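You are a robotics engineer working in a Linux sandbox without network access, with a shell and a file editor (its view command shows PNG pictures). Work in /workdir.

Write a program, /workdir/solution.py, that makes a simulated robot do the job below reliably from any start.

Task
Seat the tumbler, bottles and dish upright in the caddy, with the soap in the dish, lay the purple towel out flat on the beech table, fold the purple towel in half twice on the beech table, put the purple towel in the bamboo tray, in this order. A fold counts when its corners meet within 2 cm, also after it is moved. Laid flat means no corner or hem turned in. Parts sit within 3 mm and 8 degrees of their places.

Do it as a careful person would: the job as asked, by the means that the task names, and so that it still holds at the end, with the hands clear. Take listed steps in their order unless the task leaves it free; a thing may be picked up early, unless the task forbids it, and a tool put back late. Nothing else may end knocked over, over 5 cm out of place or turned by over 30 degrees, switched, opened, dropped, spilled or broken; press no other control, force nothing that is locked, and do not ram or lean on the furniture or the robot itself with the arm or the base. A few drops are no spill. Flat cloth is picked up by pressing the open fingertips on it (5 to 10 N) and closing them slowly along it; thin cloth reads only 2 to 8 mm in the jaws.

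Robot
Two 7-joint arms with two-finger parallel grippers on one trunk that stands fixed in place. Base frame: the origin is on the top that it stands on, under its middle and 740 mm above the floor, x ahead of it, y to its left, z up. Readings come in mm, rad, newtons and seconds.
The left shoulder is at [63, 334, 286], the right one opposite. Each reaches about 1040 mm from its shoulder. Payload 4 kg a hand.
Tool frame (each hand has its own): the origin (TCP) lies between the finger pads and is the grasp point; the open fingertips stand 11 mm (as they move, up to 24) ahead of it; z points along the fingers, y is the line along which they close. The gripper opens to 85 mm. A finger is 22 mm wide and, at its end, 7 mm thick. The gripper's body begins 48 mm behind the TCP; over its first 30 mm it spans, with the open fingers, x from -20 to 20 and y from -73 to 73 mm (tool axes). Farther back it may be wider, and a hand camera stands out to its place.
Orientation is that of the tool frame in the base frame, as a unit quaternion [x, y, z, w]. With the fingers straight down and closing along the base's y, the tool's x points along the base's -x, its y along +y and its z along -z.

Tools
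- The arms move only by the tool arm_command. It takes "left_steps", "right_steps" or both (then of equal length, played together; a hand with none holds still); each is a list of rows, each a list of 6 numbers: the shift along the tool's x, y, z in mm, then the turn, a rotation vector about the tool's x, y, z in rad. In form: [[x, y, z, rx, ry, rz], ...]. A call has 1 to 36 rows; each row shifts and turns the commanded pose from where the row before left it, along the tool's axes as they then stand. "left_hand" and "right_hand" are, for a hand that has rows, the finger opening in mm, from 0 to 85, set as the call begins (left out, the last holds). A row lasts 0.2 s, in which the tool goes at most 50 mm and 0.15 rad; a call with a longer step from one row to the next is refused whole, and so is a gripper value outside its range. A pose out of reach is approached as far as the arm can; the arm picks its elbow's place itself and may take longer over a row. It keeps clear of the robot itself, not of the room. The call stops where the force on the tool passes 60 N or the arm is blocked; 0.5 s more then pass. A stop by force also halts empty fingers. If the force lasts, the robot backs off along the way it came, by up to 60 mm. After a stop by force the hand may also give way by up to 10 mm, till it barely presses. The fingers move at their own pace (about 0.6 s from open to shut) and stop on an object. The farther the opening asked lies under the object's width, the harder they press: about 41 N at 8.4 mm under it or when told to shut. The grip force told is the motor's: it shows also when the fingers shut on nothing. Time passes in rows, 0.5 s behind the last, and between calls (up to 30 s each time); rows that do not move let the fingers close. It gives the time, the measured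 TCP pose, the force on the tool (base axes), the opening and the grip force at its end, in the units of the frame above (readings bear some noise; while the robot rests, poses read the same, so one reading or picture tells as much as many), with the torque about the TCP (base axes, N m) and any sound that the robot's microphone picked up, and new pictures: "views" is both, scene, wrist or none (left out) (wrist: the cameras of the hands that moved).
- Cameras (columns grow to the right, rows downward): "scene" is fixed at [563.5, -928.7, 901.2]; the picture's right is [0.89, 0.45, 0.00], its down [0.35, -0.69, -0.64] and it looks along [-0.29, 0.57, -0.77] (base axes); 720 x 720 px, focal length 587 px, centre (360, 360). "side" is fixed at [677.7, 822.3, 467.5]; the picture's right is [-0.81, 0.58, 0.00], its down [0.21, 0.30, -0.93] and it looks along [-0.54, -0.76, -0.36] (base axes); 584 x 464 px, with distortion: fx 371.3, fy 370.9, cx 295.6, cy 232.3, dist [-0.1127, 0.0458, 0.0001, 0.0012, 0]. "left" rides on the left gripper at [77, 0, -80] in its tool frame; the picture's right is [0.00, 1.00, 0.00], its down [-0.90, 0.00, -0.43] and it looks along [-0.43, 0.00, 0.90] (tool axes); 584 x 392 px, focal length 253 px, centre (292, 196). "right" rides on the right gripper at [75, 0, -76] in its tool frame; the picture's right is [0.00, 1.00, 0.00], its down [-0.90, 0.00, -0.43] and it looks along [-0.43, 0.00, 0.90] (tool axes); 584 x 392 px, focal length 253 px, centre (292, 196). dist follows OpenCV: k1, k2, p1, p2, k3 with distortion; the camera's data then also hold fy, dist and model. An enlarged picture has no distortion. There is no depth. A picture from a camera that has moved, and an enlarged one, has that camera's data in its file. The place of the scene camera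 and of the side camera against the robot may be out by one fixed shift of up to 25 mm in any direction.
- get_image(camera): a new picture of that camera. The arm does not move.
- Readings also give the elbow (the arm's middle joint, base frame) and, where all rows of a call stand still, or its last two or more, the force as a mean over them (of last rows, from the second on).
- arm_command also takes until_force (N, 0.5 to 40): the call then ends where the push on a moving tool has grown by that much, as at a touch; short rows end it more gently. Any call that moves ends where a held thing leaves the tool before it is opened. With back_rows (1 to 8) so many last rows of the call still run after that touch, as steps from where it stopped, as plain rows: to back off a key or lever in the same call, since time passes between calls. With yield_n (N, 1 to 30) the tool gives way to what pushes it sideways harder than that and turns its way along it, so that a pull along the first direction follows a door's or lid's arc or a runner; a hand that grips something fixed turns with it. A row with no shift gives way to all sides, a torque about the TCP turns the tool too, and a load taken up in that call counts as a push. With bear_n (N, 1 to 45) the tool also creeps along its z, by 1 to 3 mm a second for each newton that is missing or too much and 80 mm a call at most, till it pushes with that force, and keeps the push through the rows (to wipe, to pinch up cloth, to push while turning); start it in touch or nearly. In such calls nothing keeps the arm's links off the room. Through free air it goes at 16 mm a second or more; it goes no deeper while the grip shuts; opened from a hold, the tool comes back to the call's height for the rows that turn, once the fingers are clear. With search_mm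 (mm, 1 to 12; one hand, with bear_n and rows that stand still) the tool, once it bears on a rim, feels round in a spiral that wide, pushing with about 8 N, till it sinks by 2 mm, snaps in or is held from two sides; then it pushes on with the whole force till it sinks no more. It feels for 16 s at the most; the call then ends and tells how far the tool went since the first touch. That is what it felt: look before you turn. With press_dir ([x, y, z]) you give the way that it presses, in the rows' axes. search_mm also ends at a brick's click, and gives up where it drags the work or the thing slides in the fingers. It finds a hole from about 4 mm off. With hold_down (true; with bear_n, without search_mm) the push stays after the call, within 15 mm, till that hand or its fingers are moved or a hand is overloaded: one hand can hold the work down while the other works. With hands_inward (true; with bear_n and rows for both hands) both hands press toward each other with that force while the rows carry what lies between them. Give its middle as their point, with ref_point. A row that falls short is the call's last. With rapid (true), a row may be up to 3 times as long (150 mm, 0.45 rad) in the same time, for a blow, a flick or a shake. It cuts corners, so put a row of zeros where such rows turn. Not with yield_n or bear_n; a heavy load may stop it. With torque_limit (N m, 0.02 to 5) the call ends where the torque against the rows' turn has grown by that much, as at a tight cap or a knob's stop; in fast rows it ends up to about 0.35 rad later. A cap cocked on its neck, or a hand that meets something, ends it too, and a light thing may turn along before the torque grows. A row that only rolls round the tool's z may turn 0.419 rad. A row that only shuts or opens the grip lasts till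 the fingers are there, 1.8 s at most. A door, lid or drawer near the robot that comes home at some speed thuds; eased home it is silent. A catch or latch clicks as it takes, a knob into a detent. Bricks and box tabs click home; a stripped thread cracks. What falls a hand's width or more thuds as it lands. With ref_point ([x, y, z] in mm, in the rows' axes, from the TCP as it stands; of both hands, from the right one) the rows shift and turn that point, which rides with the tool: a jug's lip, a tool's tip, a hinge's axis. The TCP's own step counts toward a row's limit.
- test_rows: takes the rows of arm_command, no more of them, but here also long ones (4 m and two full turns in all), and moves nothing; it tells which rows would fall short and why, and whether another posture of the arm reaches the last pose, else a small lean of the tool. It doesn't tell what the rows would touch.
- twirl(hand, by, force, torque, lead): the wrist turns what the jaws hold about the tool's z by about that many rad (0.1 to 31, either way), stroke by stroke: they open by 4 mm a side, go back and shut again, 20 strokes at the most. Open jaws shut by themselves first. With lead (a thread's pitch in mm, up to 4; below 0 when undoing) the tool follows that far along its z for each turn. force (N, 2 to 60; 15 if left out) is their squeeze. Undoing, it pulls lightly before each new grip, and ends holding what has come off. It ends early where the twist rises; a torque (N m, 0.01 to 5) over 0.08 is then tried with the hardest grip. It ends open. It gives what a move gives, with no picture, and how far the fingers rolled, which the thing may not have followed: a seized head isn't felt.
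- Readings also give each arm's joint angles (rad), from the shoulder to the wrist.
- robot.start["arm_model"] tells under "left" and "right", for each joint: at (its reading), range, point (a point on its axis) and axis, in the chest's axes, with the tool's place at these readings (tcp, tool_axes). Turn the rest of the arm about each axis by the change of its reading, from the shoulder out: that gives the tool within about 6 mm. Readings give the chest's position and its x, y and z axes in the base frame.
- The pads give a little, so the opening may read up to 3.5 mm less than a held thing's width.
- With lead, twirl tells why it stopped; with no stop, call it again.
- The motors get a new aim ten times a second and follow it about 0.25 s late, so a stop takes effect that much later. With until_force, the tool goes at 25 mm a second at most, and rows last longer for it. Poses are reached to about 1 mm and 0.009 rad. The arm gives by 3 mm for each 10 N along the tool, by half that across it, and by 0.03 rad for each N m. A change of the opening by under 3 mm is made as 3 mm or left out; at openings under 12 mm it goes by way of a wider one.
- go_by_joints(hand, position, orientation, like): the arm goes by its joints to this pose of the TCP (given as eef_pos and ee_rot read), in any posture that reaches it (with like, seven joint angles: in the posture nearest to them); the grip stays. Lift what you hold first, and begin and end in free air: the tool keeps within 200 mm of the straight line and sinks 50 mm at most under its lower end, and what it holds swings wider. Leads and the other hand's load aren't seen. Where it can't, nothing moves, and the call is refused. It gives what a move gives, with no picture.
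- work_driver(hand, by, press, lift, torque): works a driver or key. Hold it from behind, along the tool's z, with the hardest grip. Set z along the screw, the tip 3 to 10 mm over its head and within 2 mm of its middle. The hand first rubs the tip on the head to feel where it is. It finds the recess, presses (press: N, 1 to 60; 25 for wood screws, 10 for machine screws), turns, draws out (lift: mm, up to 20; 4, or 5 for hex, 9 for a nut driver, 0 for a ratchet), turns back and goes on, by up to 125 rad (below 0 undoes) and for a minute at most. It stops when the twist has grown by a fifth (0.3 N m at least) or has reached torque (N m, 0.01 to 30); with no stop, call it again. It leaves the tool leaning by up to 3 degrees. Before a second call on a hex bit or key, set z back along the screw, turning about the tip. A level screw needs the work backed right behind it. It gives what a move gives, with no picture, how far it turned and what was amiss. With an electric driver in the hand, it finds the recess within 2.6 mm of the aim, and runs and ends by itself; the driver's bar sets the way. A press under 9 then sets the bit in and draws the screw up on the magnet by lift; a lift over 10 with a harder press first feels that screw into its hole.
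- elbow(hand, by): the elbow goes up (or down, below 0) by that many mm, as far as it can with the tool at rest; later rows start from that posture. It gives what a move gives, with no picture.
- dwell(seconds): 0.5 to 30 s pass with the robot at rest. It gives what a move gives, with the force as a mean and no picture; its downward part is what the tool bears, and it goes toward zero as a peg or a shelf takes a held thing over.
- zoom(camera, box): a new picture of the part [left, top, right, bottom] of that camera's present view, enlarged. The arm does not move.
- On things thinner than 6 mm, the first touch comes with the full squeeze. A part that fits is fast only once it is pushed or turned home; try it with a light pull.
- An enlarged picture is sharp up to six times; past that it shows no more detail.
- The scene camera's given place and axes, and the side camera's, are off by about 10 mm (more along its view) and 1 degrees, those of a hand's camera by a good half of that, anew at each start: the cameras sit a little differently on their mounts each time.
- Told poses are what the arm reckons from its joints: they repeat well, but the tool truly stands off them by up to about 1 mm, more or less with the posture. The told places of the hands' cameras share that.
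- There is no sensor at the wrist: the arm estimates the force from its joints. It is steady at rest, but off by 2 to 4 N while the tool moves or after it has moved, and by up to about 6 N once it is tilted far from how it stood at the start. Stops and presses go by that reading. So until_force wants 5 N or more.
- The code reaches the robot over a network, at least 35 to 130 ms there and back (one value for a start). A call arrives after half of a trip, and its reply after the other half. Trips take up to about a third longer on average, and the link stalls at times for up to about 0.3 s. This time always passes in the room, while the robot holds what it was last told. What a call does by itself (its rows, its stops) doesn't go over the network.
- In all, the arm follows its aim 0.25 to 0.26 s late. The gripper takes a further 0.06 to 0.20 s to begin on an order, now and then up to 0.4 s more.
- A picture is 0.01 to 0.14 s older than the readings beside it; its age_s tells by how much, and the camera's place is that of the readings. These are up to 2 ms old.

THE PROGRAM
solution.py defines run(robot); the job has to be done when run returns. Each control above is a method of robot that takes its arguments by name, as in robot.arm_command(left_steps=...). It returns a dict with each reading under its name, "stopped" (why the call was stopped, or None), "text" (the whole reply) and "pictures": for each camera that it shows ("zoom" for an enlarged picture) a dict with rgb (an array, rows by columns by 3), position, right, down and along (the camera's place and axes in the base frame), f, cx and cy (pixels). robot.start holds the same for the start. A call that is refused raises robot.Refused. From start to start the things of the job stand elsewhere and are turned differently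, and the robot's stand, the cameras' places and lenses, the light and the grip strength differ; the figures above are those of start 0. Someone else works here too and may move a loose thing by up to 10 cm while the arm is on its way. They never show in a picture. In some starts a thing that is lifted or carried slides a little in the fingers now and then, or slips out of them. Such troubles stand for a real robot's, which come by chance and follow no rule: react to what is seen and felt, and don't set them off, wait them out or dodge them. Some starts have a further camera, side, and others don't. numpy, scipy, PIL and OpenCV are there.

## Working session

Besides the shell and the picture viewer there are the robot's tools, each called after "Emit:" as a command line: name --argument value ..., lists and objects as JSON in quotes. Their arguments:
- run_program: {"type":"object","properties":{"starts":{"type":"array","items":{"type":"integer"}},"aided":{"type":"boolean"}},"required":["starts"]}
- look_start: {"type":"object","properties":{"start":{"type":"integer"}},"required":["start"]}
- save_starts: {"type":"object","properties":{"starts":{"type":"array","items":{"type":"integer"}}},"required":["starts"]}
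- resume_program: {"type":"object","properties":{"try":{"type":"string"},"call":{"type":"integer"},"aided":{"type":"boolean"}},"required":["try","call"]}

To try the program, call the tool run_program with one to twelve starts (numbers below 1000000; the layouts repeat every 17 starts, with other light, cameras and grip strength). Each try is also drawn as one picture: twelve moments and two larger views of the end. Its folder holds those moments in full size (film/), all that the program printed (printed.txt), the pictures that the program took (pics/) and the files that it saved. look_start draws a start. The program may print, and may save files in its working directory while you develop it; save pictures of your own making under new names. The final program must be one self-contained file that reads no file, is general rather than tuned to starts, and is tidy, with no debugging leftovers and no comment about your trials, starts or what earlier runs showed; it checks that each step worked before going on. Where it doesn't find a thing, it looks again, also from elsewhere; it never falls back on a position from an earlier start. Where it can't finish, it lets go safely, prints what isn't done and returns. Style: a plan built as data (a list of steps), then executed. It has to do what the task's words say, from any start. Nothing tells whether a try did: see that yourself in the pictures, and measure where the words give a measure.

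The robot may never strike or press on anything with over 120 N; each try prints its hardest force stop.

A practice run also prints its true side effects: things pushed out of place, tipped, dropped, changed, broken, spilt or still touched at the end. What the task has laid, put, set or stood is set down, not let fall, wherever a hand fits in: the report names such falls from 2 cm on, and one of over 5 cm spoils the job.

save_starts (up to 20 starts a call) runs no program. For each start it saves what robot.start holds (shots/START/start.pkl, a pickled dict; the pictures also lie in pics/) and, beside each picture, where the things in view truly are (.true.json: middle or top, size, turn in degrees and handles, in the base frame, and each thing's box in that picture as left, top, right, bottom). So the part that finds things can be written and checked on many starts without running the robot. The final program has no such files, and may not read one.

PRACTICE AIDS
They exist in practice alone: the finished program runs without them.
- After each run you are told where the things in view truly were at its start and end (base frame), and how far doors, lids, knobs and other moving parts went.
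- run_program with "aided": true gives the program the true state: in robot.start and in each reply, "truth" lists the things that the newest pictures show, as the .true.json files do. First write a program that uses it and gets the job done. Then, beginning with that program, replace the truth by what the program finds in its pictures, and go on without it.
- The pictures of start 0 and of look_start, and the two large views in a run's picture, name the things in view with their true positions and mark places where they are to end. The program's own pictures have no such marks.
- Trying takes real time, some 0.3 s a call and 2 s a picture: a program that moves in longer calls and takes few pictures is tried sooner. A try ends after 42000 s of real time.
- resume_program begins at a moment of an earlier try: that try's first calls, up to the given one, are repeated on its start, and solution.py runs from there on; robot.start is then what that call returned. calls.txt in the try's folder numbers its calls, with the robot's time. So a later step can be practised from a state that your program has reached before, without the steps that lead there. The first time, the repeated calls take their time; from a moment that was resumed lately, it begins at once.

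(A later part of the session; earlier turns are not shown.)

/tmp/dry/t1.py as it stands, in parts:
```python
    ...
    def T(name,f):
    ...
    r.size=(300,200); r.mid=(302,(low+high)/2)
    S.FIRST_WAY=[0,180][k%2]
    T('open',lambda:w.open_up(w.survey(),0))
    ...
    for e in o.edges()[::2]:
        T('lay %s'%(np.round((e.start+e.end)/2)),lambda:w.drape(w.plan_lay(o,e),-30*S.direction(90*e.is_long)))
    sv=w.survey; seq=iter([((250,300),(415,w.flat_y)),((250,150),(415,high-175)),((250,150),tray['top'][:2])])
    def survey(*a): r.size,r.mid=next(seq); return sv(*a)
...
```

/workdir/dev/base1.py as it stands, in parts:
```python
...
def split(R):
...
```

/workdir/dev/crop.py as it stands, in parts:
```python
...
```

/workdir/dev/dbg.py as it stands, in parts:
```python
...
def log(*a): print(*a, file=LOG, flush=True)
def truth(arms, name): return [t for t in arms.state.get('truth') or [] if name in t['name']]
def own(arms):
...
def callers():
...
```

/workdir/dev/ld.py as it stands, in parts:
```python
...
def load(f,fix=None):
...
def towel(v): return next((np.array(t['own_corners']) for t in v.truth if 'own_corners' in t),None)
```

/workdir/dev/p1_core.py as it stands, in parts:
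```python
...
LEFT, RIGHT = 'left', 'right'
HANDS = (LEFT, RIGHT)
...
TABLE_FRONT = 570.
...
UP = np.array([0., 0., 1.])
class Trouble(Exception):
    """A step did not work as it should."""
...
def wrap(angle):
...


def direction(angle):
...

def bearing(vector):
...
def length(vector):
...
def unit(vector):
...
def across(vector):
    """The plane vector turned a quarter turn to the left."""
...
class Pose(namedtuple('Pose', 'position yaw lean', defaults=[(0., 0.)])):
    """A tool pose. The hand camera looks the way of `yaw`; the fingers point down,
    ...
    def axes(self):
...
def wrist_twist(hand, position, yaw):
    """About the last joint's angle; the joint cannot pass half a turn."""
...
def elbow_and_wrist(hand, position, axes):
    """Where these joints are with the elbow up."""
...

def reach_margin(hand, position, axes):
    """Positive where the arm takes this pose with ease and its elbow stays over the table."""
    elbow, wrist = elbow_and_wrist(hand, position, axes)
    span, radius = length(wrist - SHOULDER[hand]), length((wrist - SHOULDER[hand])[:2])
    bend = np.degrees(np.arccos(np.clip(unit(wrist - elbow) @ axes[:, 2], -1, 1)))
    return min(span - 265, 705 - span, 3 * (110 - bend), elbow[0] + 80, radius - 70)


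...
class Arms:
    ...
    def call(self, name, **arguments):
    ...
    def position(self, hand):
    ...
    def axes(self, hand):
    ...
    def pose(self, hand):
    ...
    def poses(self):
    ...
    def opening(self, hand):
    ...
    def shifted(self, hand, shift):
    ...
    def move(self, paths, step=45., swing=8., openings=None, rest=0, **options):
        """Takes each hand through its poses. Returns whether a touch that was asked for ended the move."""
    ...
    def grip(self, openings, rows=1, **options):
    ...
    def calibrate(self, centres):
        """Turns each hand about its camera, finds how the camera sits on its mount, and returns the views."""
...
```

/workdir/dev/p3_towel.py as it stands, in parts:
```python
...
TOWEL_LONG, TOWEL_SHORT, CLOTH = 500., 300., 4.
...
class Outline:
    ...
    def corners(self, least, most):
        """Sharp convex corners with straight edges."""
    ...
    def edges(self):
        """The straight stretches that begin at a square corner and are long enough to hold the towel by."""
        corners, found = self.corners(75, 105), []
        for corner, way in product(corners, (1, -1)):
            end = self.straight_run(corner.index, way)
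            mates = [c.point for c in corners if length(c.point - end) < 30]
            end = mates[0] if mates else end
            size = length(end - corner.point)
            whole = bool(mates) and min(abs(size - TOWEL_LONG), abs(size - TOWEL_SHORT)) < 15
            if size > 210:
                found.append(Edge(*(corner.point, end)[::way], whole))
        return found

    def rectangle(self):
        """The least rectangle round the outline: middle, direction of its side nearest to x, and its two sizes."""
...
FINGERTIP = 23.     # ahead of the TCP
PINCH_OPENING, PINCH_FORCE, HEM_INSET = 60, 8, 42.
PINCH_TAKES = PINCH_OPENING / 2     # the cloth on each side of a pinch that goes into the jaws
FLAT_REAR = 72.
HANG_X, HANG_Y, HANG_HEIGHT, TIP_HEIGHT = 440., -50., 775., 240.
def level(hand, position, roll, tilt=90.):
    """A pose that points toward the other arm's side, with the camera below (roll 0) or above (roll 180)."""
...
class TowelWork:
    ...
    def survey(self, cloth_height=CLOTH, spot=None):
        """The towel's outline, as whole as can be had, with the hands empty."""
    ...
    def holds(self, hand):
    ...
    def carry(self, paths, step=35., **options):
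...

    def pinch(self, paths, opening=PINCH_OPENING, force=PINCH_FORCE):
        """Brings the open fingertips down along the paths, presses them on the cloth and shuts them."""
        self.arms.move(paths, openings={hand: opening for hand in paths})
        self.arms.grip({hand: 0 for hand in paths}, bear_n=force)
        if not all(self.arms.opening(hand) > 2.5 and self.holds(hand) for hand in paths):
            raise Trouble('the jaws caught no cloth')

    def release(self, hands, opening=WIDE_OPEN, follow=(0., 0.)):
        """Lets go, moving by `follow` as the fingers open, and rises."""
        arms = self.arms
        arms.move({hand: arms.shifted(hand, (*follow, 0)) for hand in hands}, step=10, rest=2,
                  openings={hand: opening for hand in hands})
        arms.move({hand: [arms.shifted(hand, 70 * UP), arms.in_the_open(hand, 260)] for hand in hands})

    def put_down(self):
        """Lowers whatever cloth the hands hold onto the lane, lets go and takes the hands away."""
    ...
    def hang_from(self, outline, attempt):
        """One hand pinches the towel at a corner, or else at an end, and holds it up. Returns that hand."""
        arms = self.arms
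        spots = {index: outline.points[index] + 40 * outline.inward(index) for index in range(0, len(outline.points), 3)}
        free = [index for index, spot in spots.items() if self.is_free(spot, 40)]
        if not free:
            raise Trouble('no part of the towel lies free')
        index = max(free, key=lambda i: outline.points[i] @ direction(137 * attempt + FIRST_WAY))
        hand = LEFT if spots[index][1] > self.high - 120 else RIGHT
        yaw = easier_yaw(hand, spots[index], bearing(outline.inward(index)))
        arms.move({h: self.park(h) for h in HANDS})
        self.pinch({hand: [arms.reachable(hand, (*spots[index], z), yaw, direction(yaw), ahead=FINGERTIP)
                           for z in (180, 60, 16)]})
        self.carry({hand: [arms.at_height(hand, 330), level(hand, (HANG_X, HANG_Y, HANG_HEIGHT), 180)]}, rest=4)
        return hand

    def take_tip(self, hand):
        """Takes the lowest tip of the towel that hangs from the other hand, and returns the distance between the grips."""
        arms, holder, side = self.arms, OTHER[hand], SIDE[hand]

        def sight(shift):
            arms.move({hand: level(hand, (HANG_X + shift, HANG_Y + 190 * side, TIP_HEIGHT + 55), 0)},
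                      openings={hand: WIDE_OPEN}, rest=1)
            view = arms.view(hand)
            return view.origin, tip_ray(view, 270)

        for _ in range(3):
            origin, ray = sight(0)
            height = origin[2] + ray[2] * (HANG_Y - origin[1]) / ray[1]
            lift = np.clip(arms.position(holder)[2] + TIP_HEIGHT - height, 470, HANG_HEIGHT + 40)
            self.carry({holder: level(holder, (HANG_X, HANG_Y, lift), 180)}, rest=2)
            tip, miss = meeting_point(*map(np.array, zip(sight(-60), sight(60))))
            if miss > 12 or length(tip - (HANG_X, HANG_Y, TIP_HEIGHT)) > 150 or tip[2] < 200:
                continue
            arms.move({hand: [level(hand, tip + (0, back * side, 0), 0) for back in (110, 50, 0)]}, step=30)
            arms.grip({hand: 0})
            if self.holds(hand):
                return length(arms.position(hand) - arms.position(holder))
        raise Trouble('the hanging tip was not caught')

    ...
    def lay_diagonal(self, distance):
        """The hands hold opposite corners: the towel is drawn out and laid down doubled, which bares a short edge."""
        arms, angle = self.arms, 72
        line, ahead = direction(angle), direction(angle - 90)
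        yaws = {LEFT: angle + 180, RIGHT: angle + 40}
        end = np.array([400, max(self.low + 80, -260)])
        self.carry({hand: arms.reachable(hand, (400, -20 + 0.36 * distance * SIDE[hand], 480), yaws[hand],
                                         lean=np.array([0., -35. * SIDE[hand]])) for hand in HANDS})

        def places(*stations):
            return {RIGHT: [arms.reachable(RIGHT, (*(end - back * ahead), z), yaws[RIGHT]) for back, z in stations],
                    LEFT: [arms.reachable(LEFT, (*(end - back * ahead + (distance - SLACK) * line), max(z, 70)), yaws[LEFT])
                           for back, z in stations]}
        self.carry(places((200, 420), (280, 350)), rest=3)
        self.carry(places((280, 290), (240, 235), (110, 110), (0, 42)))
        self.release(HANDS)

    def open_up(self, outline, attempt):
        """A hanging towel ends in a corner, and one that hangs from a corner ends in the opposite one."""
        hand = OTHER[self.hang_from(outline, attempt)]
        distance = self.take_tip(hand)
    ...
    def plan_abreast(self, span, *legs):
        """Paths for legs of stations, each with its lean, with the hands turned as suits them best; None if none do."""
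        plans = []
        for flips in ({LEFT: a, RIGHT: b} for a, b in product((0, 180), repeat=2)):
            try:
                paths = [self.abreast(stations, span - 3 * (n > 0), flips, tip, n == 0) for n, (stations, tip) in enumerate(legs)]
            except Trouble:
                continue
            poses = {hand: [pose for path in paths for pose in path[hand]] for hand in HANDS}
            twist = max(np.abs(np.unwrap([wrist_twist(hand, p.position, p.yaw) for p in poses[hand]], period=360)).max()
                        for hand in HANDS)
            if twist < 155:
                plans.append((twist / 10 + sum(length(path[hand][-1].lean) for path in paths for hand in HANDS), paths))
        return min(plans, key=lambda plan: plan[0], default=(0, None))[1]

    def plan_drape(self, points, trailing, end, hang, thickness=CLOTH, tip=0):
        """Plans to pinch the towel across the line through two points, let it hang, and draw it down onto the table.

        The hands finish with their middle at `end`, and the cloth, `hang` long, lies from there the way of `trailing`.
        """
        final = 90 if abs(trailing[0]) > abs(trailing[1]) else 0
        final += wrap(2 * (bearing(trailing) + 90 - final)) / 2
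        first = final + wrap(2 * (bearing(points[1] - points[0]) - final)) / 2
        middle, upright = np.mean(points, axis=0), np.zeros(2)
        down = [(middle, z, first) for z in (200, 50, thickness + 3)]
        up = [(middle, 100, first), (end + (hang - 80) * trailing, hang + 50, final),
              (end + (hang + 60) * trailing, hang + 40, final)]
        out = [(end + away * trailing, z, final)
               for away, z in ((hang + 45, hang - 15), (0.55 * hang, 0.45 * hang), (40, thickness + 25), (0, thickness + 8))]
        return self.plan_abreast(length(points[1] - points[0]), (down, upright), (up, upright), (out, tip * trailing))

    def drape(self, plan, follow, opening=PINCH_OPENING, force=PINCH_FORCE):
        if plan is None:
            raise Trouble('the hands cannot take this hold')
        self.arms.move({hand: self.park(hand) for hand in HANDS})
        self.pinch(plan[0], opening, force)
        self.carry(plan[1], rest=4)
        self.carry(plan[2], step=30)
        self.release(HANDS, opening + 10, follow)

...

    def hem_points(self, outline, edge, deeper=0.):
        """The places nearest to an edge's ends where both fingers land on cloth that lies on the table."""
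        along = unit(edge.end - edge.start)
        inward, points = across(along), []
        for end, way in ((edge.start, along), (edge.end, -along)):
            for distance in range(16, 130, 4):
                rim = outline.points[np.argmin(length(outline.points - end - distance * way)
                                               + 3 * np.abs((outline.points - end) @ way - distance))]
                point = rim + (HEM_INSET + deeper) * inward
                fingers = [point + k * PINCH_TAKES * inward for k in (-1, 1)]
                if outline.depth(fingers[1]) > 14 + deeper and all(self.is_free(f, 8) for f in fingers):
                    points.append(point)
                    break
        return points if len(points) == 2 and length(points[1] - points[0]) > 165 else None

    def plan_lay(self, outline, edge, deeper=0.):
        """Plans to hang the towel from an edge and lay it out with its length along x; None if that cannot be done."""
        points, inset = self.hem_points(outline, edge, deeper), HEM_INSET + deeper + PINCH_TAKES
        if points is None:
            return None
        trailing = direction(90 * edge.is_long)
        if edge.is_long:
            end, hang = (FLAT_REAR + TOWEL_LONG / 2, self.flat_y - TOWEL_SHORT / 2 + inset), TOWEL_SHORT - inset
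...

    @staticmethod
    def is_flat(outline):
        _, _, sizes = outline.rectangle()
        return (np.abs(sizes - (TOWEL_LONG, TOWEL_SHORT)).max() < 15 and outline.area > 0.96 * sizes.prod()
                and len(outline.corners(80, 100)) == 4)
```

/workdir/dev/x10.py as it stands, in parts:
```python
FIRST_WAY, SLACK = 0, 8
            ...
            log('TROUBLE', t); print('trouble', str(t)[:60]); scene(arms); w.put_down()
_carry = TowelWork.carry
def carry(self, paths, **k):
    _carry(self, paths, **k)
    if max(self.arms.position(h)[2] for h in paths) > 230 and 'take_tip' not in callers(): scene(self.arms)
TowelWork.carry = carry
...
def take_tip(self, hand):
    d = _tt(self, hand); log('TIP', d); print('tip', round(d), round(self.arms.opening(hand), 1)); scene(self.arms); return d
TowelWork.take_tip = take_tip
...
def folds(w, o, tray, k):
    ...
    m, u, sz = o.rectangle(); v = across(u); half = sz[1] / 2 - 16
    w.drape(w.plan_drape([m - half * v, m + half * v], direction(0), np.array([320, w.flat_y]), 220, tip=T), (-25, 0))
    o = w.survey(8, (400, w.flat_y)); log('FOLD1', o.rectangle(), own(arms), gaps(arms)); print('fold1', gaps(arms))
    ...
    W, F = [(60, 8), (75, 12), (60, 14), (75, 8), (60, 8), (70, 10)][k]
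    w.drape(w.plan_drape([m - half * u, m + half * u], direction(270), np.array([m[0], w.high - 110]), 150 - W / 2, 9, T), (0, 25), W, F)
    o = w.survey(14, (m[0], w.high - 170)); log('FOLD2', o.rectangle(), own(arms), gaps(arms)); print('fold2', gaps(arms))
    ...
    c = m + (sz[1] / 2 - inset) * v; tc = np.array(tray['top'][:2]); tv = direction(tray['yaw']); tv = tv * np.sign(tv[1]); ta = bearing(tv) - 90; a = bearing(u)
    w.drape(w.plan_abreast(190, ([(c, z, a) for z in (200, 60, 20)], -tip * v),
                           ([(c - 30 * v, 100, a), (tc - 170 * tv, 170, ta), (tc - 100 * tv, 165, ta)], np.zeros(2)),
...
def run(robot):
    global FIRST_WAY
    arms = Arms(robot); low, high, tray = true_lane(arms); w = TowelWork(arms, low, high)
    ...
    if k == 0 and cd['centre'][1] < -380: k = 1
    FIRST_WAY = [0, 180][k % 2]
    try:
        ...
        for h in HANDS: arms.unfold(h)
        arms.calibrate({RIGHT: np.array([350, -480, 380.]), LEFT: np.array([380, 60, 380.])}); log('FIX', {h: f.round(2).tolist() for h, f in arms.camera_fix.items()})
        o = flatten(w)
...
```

View /tmp/a.png

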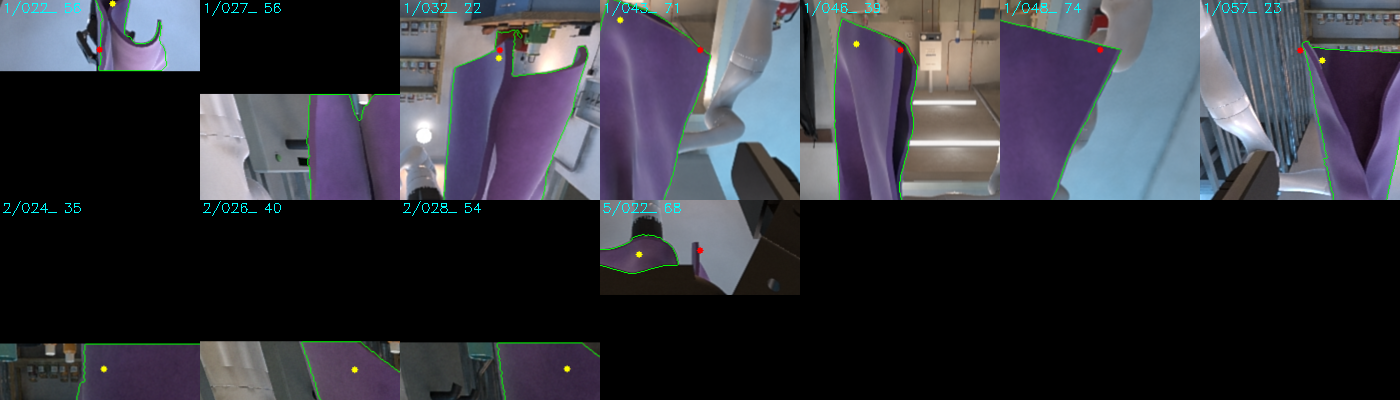

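```bash
cd /workdir
python - <<'EOF'
s=open('/workdir/dev/p3_towel.py').read()
s=s.replace("PINCH_OPENING, PINCH_FORCE, HEM_INSET = 60, 8, 42.","PINCH_OPENING, PINCH_FORCE, HEM_INSET = 60, 9, 42.")
s=s.replace("FLAT_REAR = 72.","FLAT_REAR = 58.")
s=s.replace("if size > 210:","if size > 190:")
i=s.index("    def pinch(self"); j=s.index("    def release(")
s=s[:i]+'''    def pinch(self, paths, opening=PINCH_OPENING, force=PINCH_FORCE):
        """Brings the open fingertips down along the paths, presses them on the cloth and shuts them."""
        arms = self.arms
        for extra in (0, 4, 7):
            arms.move(paths, openings={hand: opening + extra for hand in paths})
            arms.grip({hand: opening + extra for hand in paths}, rows=2, bear_n=force + extra)
            arms.grip({hand: 0 for hand in paths}, bear_n=force + extra)
            paths = {hand: [arms.shifted(hand, 20 * UP), path[-1]] for hand, path in paths.items()
                     if not (arms.opening(hand) > 3.2 and self.holds(hand))}
            if not paths:
                return
        raise Trouble('the jaws caught no cloth')

'''+s[j:]
s=s.replace("direction(137 * attempt + FIRST_WAY)","direction(137 * attempt)")
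s=s.replace("for z in (180, 60, 16)]})","for z in (180, 60, 12)]})")
# take_tip
i=s.index("        for _ in range(3):\n            origin, ray = sight(0)"); j=s.index("            tip, miss = meeting_point")
s=s[:i]+'''        for _ in range(5):
            origin, ray = sight(0)
            rise = TIP_HEIGHT - origin[2] - ray[2] * (HANG_Y - origin[1]) / ray[1]
            lift = np.clip(arms.position(holder)[2] + (max(rise, -130) if rise < 25 else rise + 30), 470, HANG_HEIGHT + 40)
            self.carry({holder: level(holder, (HANG_X, HANG_Y, lift), 180)}, rest=2)
            if rise < -130 and lift > 470:
                continue
'''+s[j:]
s=s.replace('''        self.carry(places((200, 420), (280, 350)), rest=3)
''','''        self.carry(places((200, 420), (280, 350)), rest=3)
        if SHAKE:
            rows = {f'{hand}_steps': [[*(arms.axes(hand).T @ (*(k * ahead), 0)), 0, 0, 0] for k in (90, 0, -90, 0, 90, 0, -90, 0, 0, 0)]
                    for hand in HANDS}
            arms.call('arm_command', **rows, rapid=True)
            scene(arms)
''')
s=s.replace("distance - SLACK","distance - 8")
i=s.index("    def plan_drape"); j=s.index("    def drape(self")
s=s[:i]+'''    def plan_drape(self, points, start, end, hang, thickness=CLOTH, tip=0):
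        """Plans to pinch the towel across the line through two points, let it hang, and draw it down onto the table.

        The cloth, `hang` long, first touches the table at `start`; the hands finish with their middle at `end`.
        """
        start, end = np.array(start, float), np.array(end, float)
        way = unit(end - start)
        final = 90 if abs(way[0]) > abs(way[1]) else 0
        final += wrap(2 * (bearing(way) + 90 - final)) / 2
        first = final + wrap(2 * (bearing(points[1] - points[0]) - final)) / 2
        middle, upright = np.mean(points, axis=0), np.zeros(2)
        down = [(middle, z, first) for z in (200, 50, thickness - 1)]
        up = [(middle, 100, first), (start + 110 * way, hang + 50, final), (start - 15 * way, hang + 40, final)]
        out = [(start, hang - 15, final), ((start + end) / 2, 0.45 * hang + 5, final), (end - 30 * way, thickness + 36, final),
               (end + 3 * way, thickness + 24, final), (end, thickness + 8, final)]
        return self.plan_abreast(length(points[1] - points[0]), (down, upright), (up, upright), (out, tip * way))

'''+s[j:]
i=s.index("    def plan_lay"); j=s.index("    @staticmethod\n    def is_flat")
s=s[:i]+'''    def plan_lay(self, outline, edge):
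        """Plans to hang the towel from an edge and lay it out with its length along x.

        A whole rear edge is laid into its final place. From any other short edge the towel is laid forward, which
        leaves the clean edge that hung lowest at the rear. Returns the plan's merit, the plan and the way it is laid.
        """
        points, inset = self.hem_points(outline, edge), HEM_INSET + PINCH_TAKES
        if points is None:
            return None
        along = unit(edge.end - edge.start)
        outward = -across(along)
        if edge.is_long:
            way, hang, merit = direction(90 * np.sign(outward[1])), TOWEL_SHORT - inset, 2 * edge.whole
            end = np.array([FLAT_REAR + 20 + TOWEL_LONG / 2, self.flat_y]) + (TOWEL_SHORT / 2 - inset) * way
            start = end - (hang + 45) * way
        elif edge.whole and outward[0] < -0.8 and length(points[1] - points[0]) > TOWEL_SHORT - 55:
            way, hang, merit = direction(180), TOWEL_LONG - inset, 5
            end = np.array([FLAT_REAR + inset, self.flat_y])
            start = end - (hang + 45) * way
        else:
            way, hang, merit = direction(0), TOWEL_LONG - inset, 1 + 2 * edge.whole
            start, end = np.array([130, self.flat_y]), np.array([560, self.flat_y])
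        line = across(way) * np.sign(across(way) @ along)
        shift = line * ((np.mean(points, axis=0) - (edge.start + edge.end) / 2) @ along)
        plan = self.plan_drape(points, start + shift, end + shift, hang, tip=LAY_TIP)
        return plan and (merit + length(points[1] - points[0]) / 1000, plan, way)

'''+s[j:]
s=s.replace("def hem_points(self, outline, edge, deeper=0.):","def hem_points(self, outline, edge):").replace("(HEM_INSET + deeper) * inward","HEM_INSET * inward").replace("> 14 + deeper and","> 12 and")
s=s.replace("len(outline.corners(80, 100)) == 4)","len(outline.corners(80, 100)) == 4 and outline.points[:, 0].max() < TABLE_FRONT + 25)")
open('/workdir/dev/p3_towel.py','w').write(s)

s=open('/workdir/dev/x10.py').read()
i=s.index("FIRST_WAY"); j=s.index("_carry = ")
s='''
SHAKE, LAY_TIP = 0, 0
def scene(arms): arms.call('get_image', camera='scene')
def flatten(w):
    arms = w.arms; opens = 0; lays = 0; t0 = time.time()
    for attempt in range(8):
        try:
            o = w.survey()
            log('RECT', o.rectangle(), int(o.area), [(c.point.round().tolist(), round(c.angle)) for c in o.corners(60, 120)], own(arms))
            if w.is_flat(o): return o
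            if arms.state['time'] > 240: return None
            plans = [(w.plan_lay(o, e), e) for e in o.edges()] if o.area > 60000 and lays < 4 else []
            log('EDGES', [(e.start.round().tolist(), e.end.round().tolist(), e.whole, round(length(e.end - e.start)), p and round(p[0], 2)) for p, e in plans])
            plans = [p for p, e in plans if p]
            if plans:
                merit, plan, way = max(plans, key=lambda p: p[0]); lays += 1; print('lay', round(merit, 2))
                w.drape(plan, PINCH_TAKES * way)
            else:
                opens += 1; lays = 0; print('open')
                w.open_up(o, opens - 1)
        except Trouble as t:
            log('TROUBLE', t); print('trouble', str(t)[:60]); scene(arms); w.put_down()
'''+s[j:]
s=s.replace("w.plan_drape([m - half * v, m + half * v], direction(0), np.array([320, w.flat_y]), 220, tip=T), (-25, 0))","w.plan_drape([m - half * v, m + half * v], (565, w.flat_y), (300, w.flat_y), 220, tip=-T), (-25, 0))")
s=s.replace("direction(270), np.array([m[0], w.high - 110]), 150 - W / 2, 9, T)","(m[0], w.high - 270), (m[0], w.high - 110), 150 - W / 2, 9, -T)")
s=s.replace("global FIRST_WAY","global SHAKE, LAY_TIP").replace("FIRST_WAY = [0, 180][k % 2]","SHAKE, LAY_TIP = k % 2, 20 * (k >= 3)")
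s=s.replace("        arms.calibrate({RIGHT","        if 0: arms.calibrate({RIGHT")
s=s.replace("for z in (200, 60, 20)]","for z in (200, 60, 16)]")
s=s.replace("and 'take_tip' not in callers()","and not {'take_tip', 'hand_over', 'hang_from'} & set(callers())").replace("; scene(self.arms); return d","; return d")
open('/workdir/dev/x11.py','w').write(s)
s=open('/tmp/dry/t1.py').read()
s=s.replace("w.drape(w.plan_lay(o,e),-30*S.direction(90*e.is_long))","(lambda p: w.drape(p and p[1],p and 30*p[2]))(w.plan_lay(o,e))").replace("S.FIRST_WAY=[0,180][k%2]","S.SHAKE,S.LAY_TIP=0,20*(k>=3)")
s=s.replace("    sv=w.survey","    r.size=(490,300); r.mid=(380,w.flat_y); o2=w.survey(); e=min(o2.edges(),key=lambda e:e.start[0]+e.end[0]); T('rear',lambda:(lambda p: w.drape(p and p[1],p and 30*p[2]))(w.plan_lay(o2,e)))\n    sv=w.survey")
open('/tmp/dry/t1.py','w').write(s)
EOF
cat dev/p1_core.py dev/p3_towel.py dev/dbg.py dev/x11.py > solution.py
cd /tmp/dry && (timeout 550 python t1.py 0 1 2 > a.txt 2>&1 & timeout 550 python t1.py 3 4 5 > b.txt 2>&1; wait); cat a.txt b.txt | grep -v "^fold\|^tray\|^tip" | cut -c1-220 | head -70
```

```text
== start 0 -287 145
== start 1 -328 150
== start 2 -329 151
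== start 3 -284 151
== start 4 -423 60
  TROUBLE lay [  77. -109.] the hands cannot take this hold [('<lambda>', 20)]
  TROUBLE lay [ 563. -110.] the hands cannot take this hold [('<lambda>', 20)]
  TROUBLE lay [320.  39.] the hands cannot take this hold [('<lambda>', 20)]
  LIMIT right (49, [179.0, -231.0, 75.0], [49, 30, -19, 139, 29, 43, -175]) ['drape', 'pinch']
== start 5 -339 163
```

```bash
cd /workdir && python - <<'EOF'
s=open('/workdir/dev/p1_core.py').read()
s=s.replace('''def reach_margin(''','''def last_joint(hand, pose):
    """The last joint's angle, also for a leaning tool."""
    elbow, wrist = elbow_and_wrist(hand, pose.position, pose.axes)
    return bearing((wrist - elbow) @ pose.axes)


def reach_margin(''')
open('/workdir/dev/p1_core.py','w').write(s)
s=open('/workdir/dev/p3_towel.py').read()
s=s.replace('''            twist = max(np.abs(np.unwrap([wrist_twist(hand, p.position, p.yaw) for p in poses[hand]], period=360)).max()
                        for hand in HANDS)
            if twist < 155:''','''            twist = np.abs(np.unwrap([[last_joint(hand, p) for p in poses[hand]] for hand in HANDS], period=360)).max()
            if twist < 160:''')
s=s.replace("start, end = np.array([130, self.flat_y]), np.array([560, self.flat_y])","start, end = np.array([np.interp(self.flat_y, (-110, -60), (185, 130)), self.flat_y]), np.array([560, self.flat_y])")
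open('/workdir/dev/p3_towel.py','w').write(s)
EOF
cat dev/p1_core.py dev/p3_towel.py dev/dbg.py dev/x11.py > solution.py
python - <<'EOF'
exec(open('/workdir/dev/ld.py').read())
for y in (0,100,200,270): print(wrist_twist(RIGHT,(300,-100,30),y), last_joint(RIGHT,Pose(np.array([300,-100,30.]),y)))
EOF
cd /tmp/dry && (timeout 550 python t1.py 8 > a.txt 2>&1 & timeout 550 python t1.py 4 > b.txt 2>&1; wait); cat a.txt b.txt | grep -v "^fold\|^tray\|^tip" | cut -c1-220 | head -70
```

```text
136.2188752351313 136.21887523513132
-123.78112476486871 -123.7811247648687
-23.781124764868707 -23.781124764868714
46.21887523513129 46.218875235131286
== start 8 -425 97
  ELBOW right (-132, [94.0, -179.0, 223.0]) ['drape', 'pinch']
  TROUBLE lay [320.  76.] the hands cannot take this hold [('<lambda>', 20)]
== start 4 -423 60
  TROUBLE lay [  77. -109.] the hands cannot take this hold [('<lambda>', 20)]
  ELBOW right (-173, [177.0, -241.0, 438.0]) ['drape']
  TROUBLE lay [320.  39.] the hands cannot take this hold [('<lambda>', 20)]
```

Emit:
run_program --starts '[0,1,2,3,4,5]' --aided true

```text
start 0: the program ran to its end; ended at 342 s after 149 calls; force stops 0; side effects: none; picture: runs/011_start0/film.png
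truly, at the start (base frame, mm): bamboo caddy middle [273.0, -367.0, 22.0], turned -72.0 degrees; teal tumbler middle [206.0, -563.0, 50.0], turned -65.0 degrees; travel bottle middle [280.0, -485.0, 47.0], turned 92.0 degrees; travel bottle middle [292.0, -544.0, 47.0], turned 147.0 degrees; travel bottle middle [409.0, -617.0, 15.0], turned -173.0 degrees; china soap dish middle [474.0, -509.0, 15.0], turned 9.0 degrees; pink guest soap middle [357.0, -483.0, 20.0], turned 92.0 degrees; purple towel middle [302.0, -131.0, 22.0], its own corners [[408.0, -120.0, 3.0], [247.0, -200.0, 3.0], [180.0, -143.0, 14.0], [431.0, -62.0, 5.0]], 25% lying open; beech table top [180.0, -105.0, 0.0], turned 90.0 degrees; towel tray top [390.0, 270.0, 6.0], turned 80.0 degrees
truly, at the end (base frame, mm): bamboo caddy middle [273.0, -367.0, 22.0], turned -72.0 degrees; teal tumbler middle [206.0, -563.0, 50.0], turned -65.0 degrees; travel bottle middle [280.0, -485.0, 47.0], turned 92.0 degrees; travel bottle middle [292.0, -544.0, 47.0], turned 147.0 degrees; travel bottle middle [409.0, -617.0, 15.0], turned -173.0 degrees; china soap dish middle [474.0, -509.0, 15.0], turned 9.0 degrees; pink guest soap middle [357.0, -483.0, 20.0], turned 92.0 degrees; purple towel middle [443.0, 42.0, 14.0], its own corners [[286.0, -77.0, 3.0], [565.0, 282.0, 5.0], [326.0, 223.0, 12.0], [407.0, -241.0, 4.0]], 56% lying open; beech table top [180.0, -105.0, 0.0], turned 90.0 degrees; towel tray top [390.0, 270.0, 6.0], turned 80.0 degrees; bamboo tray middle [390.0, 270.0, 18.0], turned 80.0 degrees
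open
tip 475 2.8
tip 547 3.7
lay 1.21
lay 5.26
lay 3.26
lay 5.26
open
tip 436 2.8
tip 432 3.2
tip 552 3.7
not flat

start 1: the program ran to its end; ended at 275 s after 158 calls; force stops 0; side effects: none; picture: runs/011_start1/film.png
truly, at the start (base frame, mm): bamboo caddy middle [273.0, -390.0, 22.0], turned -100.0 degrees; teal tumbler middle [225.0, -599.0, 47.0], turned 7.0 degrees; travel bottle middle [302.0, -490.0, 47.0], turned 90.0 degrees; travel bottle middle [388.0, -548.0, 47.0], turned 101.0 degrees; travel bottle middle [498.0, -631.0, 15.0], turned -6.0 degrees; china soap dish middle [471.0, -516.0, 15.0], turned 90.0 degrees; pink guest soap middle [379.0, -491.0, 20.0], turned 90.0 degrees; purple towel middle [302.0, -131.0, 22.0], its own corners [[408.0, -120.0, 3.0], [247.0, -200.0, 3.0], [180.0, -142.0, 14.0], [431.0, -62.0, 5.0]], 25% lying open; beech table top [180.0, -105.0, 0.0], turned 90.0 degrees; towel tray top [395.0, 253.0, 6.0], turned 91.0 degrees; grey parts board middle [354.0, -470.0, 3.0], turned 90.0 degrees
truly, at the end (base frame, mm): bamboo caddy middle [273.0, -390.0, 22.0], turned -100.0 degrees; teal tumbler middle [225.0, -599.0, 47.0], turned 7.0 degrees; travel bottle middle [302.0, -490.0, 47.0], turned 90.0 degrees; travel bottle middle [388.0, -548.0, 47.0], turned 101.0 degrees; travel bottle middle [498.0, -631.0, 15.0], turned -6.0 degrees; china soap dish middle [471.0, -516.0, 15.0], turned 90.0 degrees; pink guest soap middle [379.0, -491.0, 20.0], turned 90.0 degrees; purple towel middle [329.0, -61.0, 15.0], its own corners [[310.0, -215.0, 53.0], [371.0, 46.0, 12.0], [381.0, 26.0, 35.0], [257.0, -174.0, 3.0]], 36% lying open; beech table top [180.0, -105.0, 0.0], turned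 90.0 degrees; towel tray top [395.0, 253.0, 6.0], turned 91.0 degrees; bamboo tray middle [395.0, 253.0, 18.0], turned 91.0 degrees
open
tip 507 2.4
tip 488 3.1
tip 570 2.4
open
tip 303 3.1
tip 481 4.3
tip 465 7.6
tip 379 4.3
tip 483 4.8
trouble no two opposite corners were caught
not flat

start 2: the program ran to its end; ended at 325 s after 167 calls; force stops 0; side effects: none; picture: runs/011_start2/film.png
truly, at the start (base frame, mm): bamboo caddy middle [384.0, -378.0, 22.0], turned 85.0 degrees; teal tumbler middle [220.0, -476.0, 50.0], turned 62.0 degrees; travel bottle middle [325.0, -457.0, 47.0], turned 85.0 degrees; travel bottle middle [421.0, -540.0, 47.0], turned -1.0 degrees; travel bottle middle [367.0, -536.0, 47.0], turned -9.0 degrees; china soap dish middle [525.0, -496.0, 15.0], turned 113.0 degrees; pink guest soap middle [402.0, -464.0, 20.0], turned 85.0 degrees; purple towel middle [302.0, -131.0, 22.0], its own corners [[408.0, -120.0, 3.0], [247.0, -200.0, 3.0], [180.0, -143.0, 14.0], [431.0, -62.0, 5.0]], 25% lying open; beech table top [180.0, -105.0, 0.0], turned 90.0 degrees; towel tray top [380.0, 256.0, 6.0], turned 88.0 degrees; grey parts board middle [378.0, -442.0, 3.0], turned 85.0 degrees; bamboo tray middle [380.0, 256.0, 18.0], turned 88.0 degrees
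truly, at the end (base frame, mm): bamboo caddy middle [384.0, -378.0, 22.0], turned 85.0 degrees; teal tumbler middle [220.0, -476.0, 50.0], turned 62.0 degrees; travel bottle middle [325.0, -457.0, 47.0], turned 85.0 degrees; travel bottle middle [421.0, -540.0, 47.0], turned -1.0 degrees; travel bottle middle [367.0, -536.0, 47.0], turned -9.0 degrees; china soap dish middle [525.0, -496.0, 15.0], turned 113.0 degrees; pink guest soap middle [402.0, -464.0, 20.0], turned 85.0 degrees; purple towel middle [444.0, 19.0, 11.0], its own corners [[282.0, -89.0, 4.0], [554.0, 219.0, 3.0], [349.0, 221.0, 9.0], [362.0, -254.0, 6.0]], 58% lying open; beech table top [180.0, -105.0, 0.0], turned 90.0 degrees; towel tray top [380.0, 258.0, 6.0], turned 88.0 degrees; bamboo tray middle [380.0, 258.0, 18.0], turned 88.0 degrees
open
tip 478 2.6
tip 430 3.3
tip 546 3.3
lay 1.2
open
tip 490 2.6
tip 551 2.6
open
tip 460 2.6
tip 549 2.6
not flat

start 3: the program ran to its end; ended at 253 s after 131 calls; force stops 0; side effects: none; picture: runs/011_start3/film.png
truly, at the start (base frame, mm): bamboo caddy middle [319.0, -377.0, 22.0], turned 66.0 degrees; teal tumbler middle [243.0, -520.0, 50.0], turned 90.0 degrees; travel bottle middle [244.0, -629.0, 15.0], turned 175.0 degrees; travel bottle middle [322.0, -598.0, 41.0], turned 22.0 degrees; travel bottle middle [313.0, -526.0, 47.0], turned -18.0 degrees; china soap dish middle [413.0, -574.0, 15.0], turned 148.0 degrees; pink guest soap middle [529.0, -596.0, 16.0], turned -77.0 degrees; purple towel middle [302.0, -131.0, 22.0], its own corners [[408.0, -120.0, 3.0], [247.0, -200.0, 3.0], [180.0, -143.0, 14.0], [431.0, -62.0, 5.0]], 25% lying open; beech table top [180.0, -105.0, 0.0], turned 90.0 degrees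; towel tray top [399.0, 254.0, 6.0], turned 91.0 degrees; boot dryer key middle [-136.0, -840.0, 190.0], slid to -0.0 (shut 0.0, open 4.0); grey parts board middle [368.0, -474.0, 3.0], turned 90.0 degrees; bamboo tray middle [399.0, 254.0, 18.0], turned 91.0 degrees
truly, at the end (base frame, mm): bamboo caddy middle [319.0, -377.0, 22.0], turned 66.0 degrees; teal tumbler middle [243.0, -520.0, 50.0], turned 90.0 degrees; travel bottle middle [244.0, -629.0, 15.0], turned 175.0 degrees; travel bottle middle [322.0, -598.0, 41.0], turned 22.0 degrees; travel bottle middle [313.0, -526.0, 47.0], turned -18.0 degrees; china soap dish middle [413.0, -574.0, 15.0], turned 148.0 degrees; pink guest soap middle [529.0, -596.0, 16.0], turned -77.0 degrees; purple towel middle [434.0, 54.0, 14.0], its own corners [[243.0, -23.0, 3.0], [504.0, 300.0, 38.0], [329.0, 199.0, 10.0], [447.0, -229.0, 3.0]], 57% lying open; beech table top [180.0, -105.0, 0.0], turned 90.0 degrees; towel tray top [399.0, 254.0, 6.0], turned 91.0 degrees; bamboo tray middle [399.0, 254.0, 18.0], turned 91.0 degrees
truly, parts that move: boot dryer key slides from 0 (shut) to 4 (open) mm: -0 at the start, -0 to -0 on the way, -0 at the end
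open
tip 494 4.0
tip 540 2.8
open
tip 254 2.8
tip 553 3.2
open
tip 492 2.8
tip 557 3.2
not flat

start 4: the program ran to its end; ended at 291 s after 148 calls; force stops 0; side effects: none; picture: runs/011_start4/film.png
truly, at the start (base frame, mm): bamboo caddy middle [351.0, -465.0, 22.0], turned 88.0 degrees; teal tumbler middle [221.0, -568.0, 50.0], turned 88.0 degrees; travel bottle middle [398.0, -678.0, 41.0], turned -75.0 degrees; travel bottle middle [373.0, -626.0, 47.0], turned 178.0 degrees; travel bottle middle [349.0, -544.0, 47.0], turned 53.0 degrees; china soap dish middle [510.0, -590.0, 14.0], turned 12.0 degrees; pink guest soap middle [87.0, -694.0, 14.0], turned -4.0 degrees; purple towel middle [302.0, -231.0, 22.0], its own corners [[408.0, -220.0, 3.0], [247.0, -300.0, 3.0], [180.0, -243.0, 14.0], [431.0, -162.0, 5.0]], 25% lying open; beech table top [180.0, -205.0, 0.0], turned 90.0 degrees; towel tray top [400.0, 165.0, 6.0], turned 92.0 degrees; bamboo tray middle [400.0, 165.0, 18.0], turned 92.0 degrees; grey parts board middle [348.0, -529.0, 3.0], turned 88.0 degrees; boot dryer key middle [-136.0, -940.0, 190.0], slid to -0.0 (shut 0.0, open 4.0)
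truly, at the end (base frame, mm): bamboo caddy middle [351.0, -465.0, 22.0], turned 88.0 degrees; teal tumbler middle [221.0, -568.0, 50.0], turned 88.0 degrees; travel bottle middle [398.0, -678.0, 41.0], turned -75.0 degrees; travel bottle middle [373.0, -626.0, 47.0], turned 178.0 degrees; travel bottle middle [349.0, -544.0, 47.0], turned 53.0 degrees; china soap dish middle [510.0, -590.0, 14.0], turned 12.0 degrees; pink guest soap middle [87.0, -694.0, 14.0], turned -4.0 degrees; purple towel middle [435.0, 13.0, 14.0], its own corners [[333.0, 197.0, 9.0], [411.0, -272.0, 3.0], [261.0, -81.0, 3.0], [540.0, 254.0, 29.0]], 56% lying open; beech table top [180.0, -205.0, 0.0], turned 90.0 degrees; towel tray top [420.0, 167.0, 6.0], turned 88.0 degrees; bamboo tray middle [420.0, 167.0, 18.0], turned 88.0 degrees
truly, parts that move: boot dryer key slides from 0 (shut) to 4 (open) mm: -0 at the start, -0 to -0 on the way, -0 at the end
open
tip 476 3.3
tip 553 1.9
open
tip 246 4.1
tip 548 3.3
open
tip 449 8.9
tip 478 3.0
tip 555 4.1
not flat

start 5: the program ran to its end; ended at 260 s after 119 calls; force stops 0; side effects: none; picture: runs/011_start5/film.png
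truly, at the start (base frame, mm): bamboo caddy middle [277.0, -403.0, 22.0], turned 101.0 degrees; teal tumbler middle [189.0, -601.0, 48.0], turned -87.0 degrees; travel bottle middle [277.0, -512.0, 47.0], turned 110.0 degrees; travel bottle middle [311.0, -570.0, 47.0], turned 101.0 degrees; travel bottle middle [498.0, -469.0, 47.0], turned -6.0 degrees; china soap dish middle [471.0, -573.0, 14.0], turned -66.0 degrees; pink guest soap middle [374.0, -494.0, 20.0], turned 101.0 degrees; purple towel middle [302.0, -131.0, 22.0], its own corners [[408.0, -120.0, 3.0], [247.0, -200.0, 3.0], [180.0, -143.0, 14.0], [431.0, -62.0, 5.0]], 25% lying open; beech table top [180.0, -105.0, 0.0], turned 90.0 degrees; towel tray top [402.0, 273.0, 6.0], turned 94.0 degrees; grey parts board middle [345.0, -480.0, 3.0], turned 101.0 degrees; bamboo tray middle [402.0, 273.0, 18.0], turned 94.0 degrees
truly, at the end (base frame, mm): bamboo caddy middle [277.0, -403.0, 22.0], turned 101.0 degrees; teal tumbler middle [189.0, -601.0, 48.0], turned -87.0 degrees; travel bottle middle [277.0, -512.0, 47.0], turned 110.0 degrees; travel bottle middle [311.0, -570.0, 47.0], turned 101.0 degrees; travel bottle middle [498.0, -469.0, 47.0], turned -6.0 degrees; china soap dish middle [471.0, -573.0, 14.0], turned -66.0 degrees; pink guest soap middle [374.0, -494.0, 20.0], turned 101.0 degrees; purple towel middle [312.0, -57.0, 5.0], its own corners [[555.0, 92.0, 3.0], [66.0, 72.0, 3.0], [77.0, -191.0, 3.0], [554.0, -206.0, 7.0]], 93% lying open; beech table top [180.0, -105.0, 0.0], turned 90.0 degrees; towel tray top [402.0, 273.0, 6.0], turned 94.0 degrees; bamboo tray middle [402.0, 273.0, 18.0], turned 94.0 degrees
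open
tip 471 2.7
tip 549 2.7
lay 3.23
lay 5.26
lay 3.27
lay 5.26
not flat
```

```bash
cd /workdir && cat > dev/last_surveys.py <<'EOF'
# prints the best survey picture before each RECT line: python dev/last_surveys.py run_dir...
import sys,re
for d in sys.argv[1:]:
    last=[]; n=0
    for l in open(d+'/log.txt'):
        if 'survey PIC' in l: last.append(l.split()[0])
        if re.match('RECT|FOLD|TRAY',l):
            if n and last: print(f'{d}/{last[min(1,len(last)-1)]}.png')
            last=[]; n+=1
EOF
python dev/crop.py /tmp/a.png 7 220 $(python dev/last_surveys.py runs/011_start{0,5,1,2,3,4}); grep -h "^EDGES" runs/011_start[234]/log.txt | cut -c1-250
```

```text
EDGES []
EDGES [([326.0, 213.0], [356.0, -78.0], False, 293, np.float64(1.2)), ([418.0, -238.0], [541.0, -47.0], False, 227, np.float64(1.2))]
EDGES []
EDGES [([329.0, 207.0], [374.0, -23.0], False, 234, None)]
EDGES []
EDGES []
EDGES [([514.0, 288.0], [307.0, 245.0], False, 211, None)]
EDGES []
EDGES [([548.0, 248.0], [346.0, 203.0], False, 207, None)]
EDGES [([254.0, -84.0], [396.0, -252.0], False, 220, None), ([383.0, 69.0], [254.0, -84.0], False, 201, None)]
```

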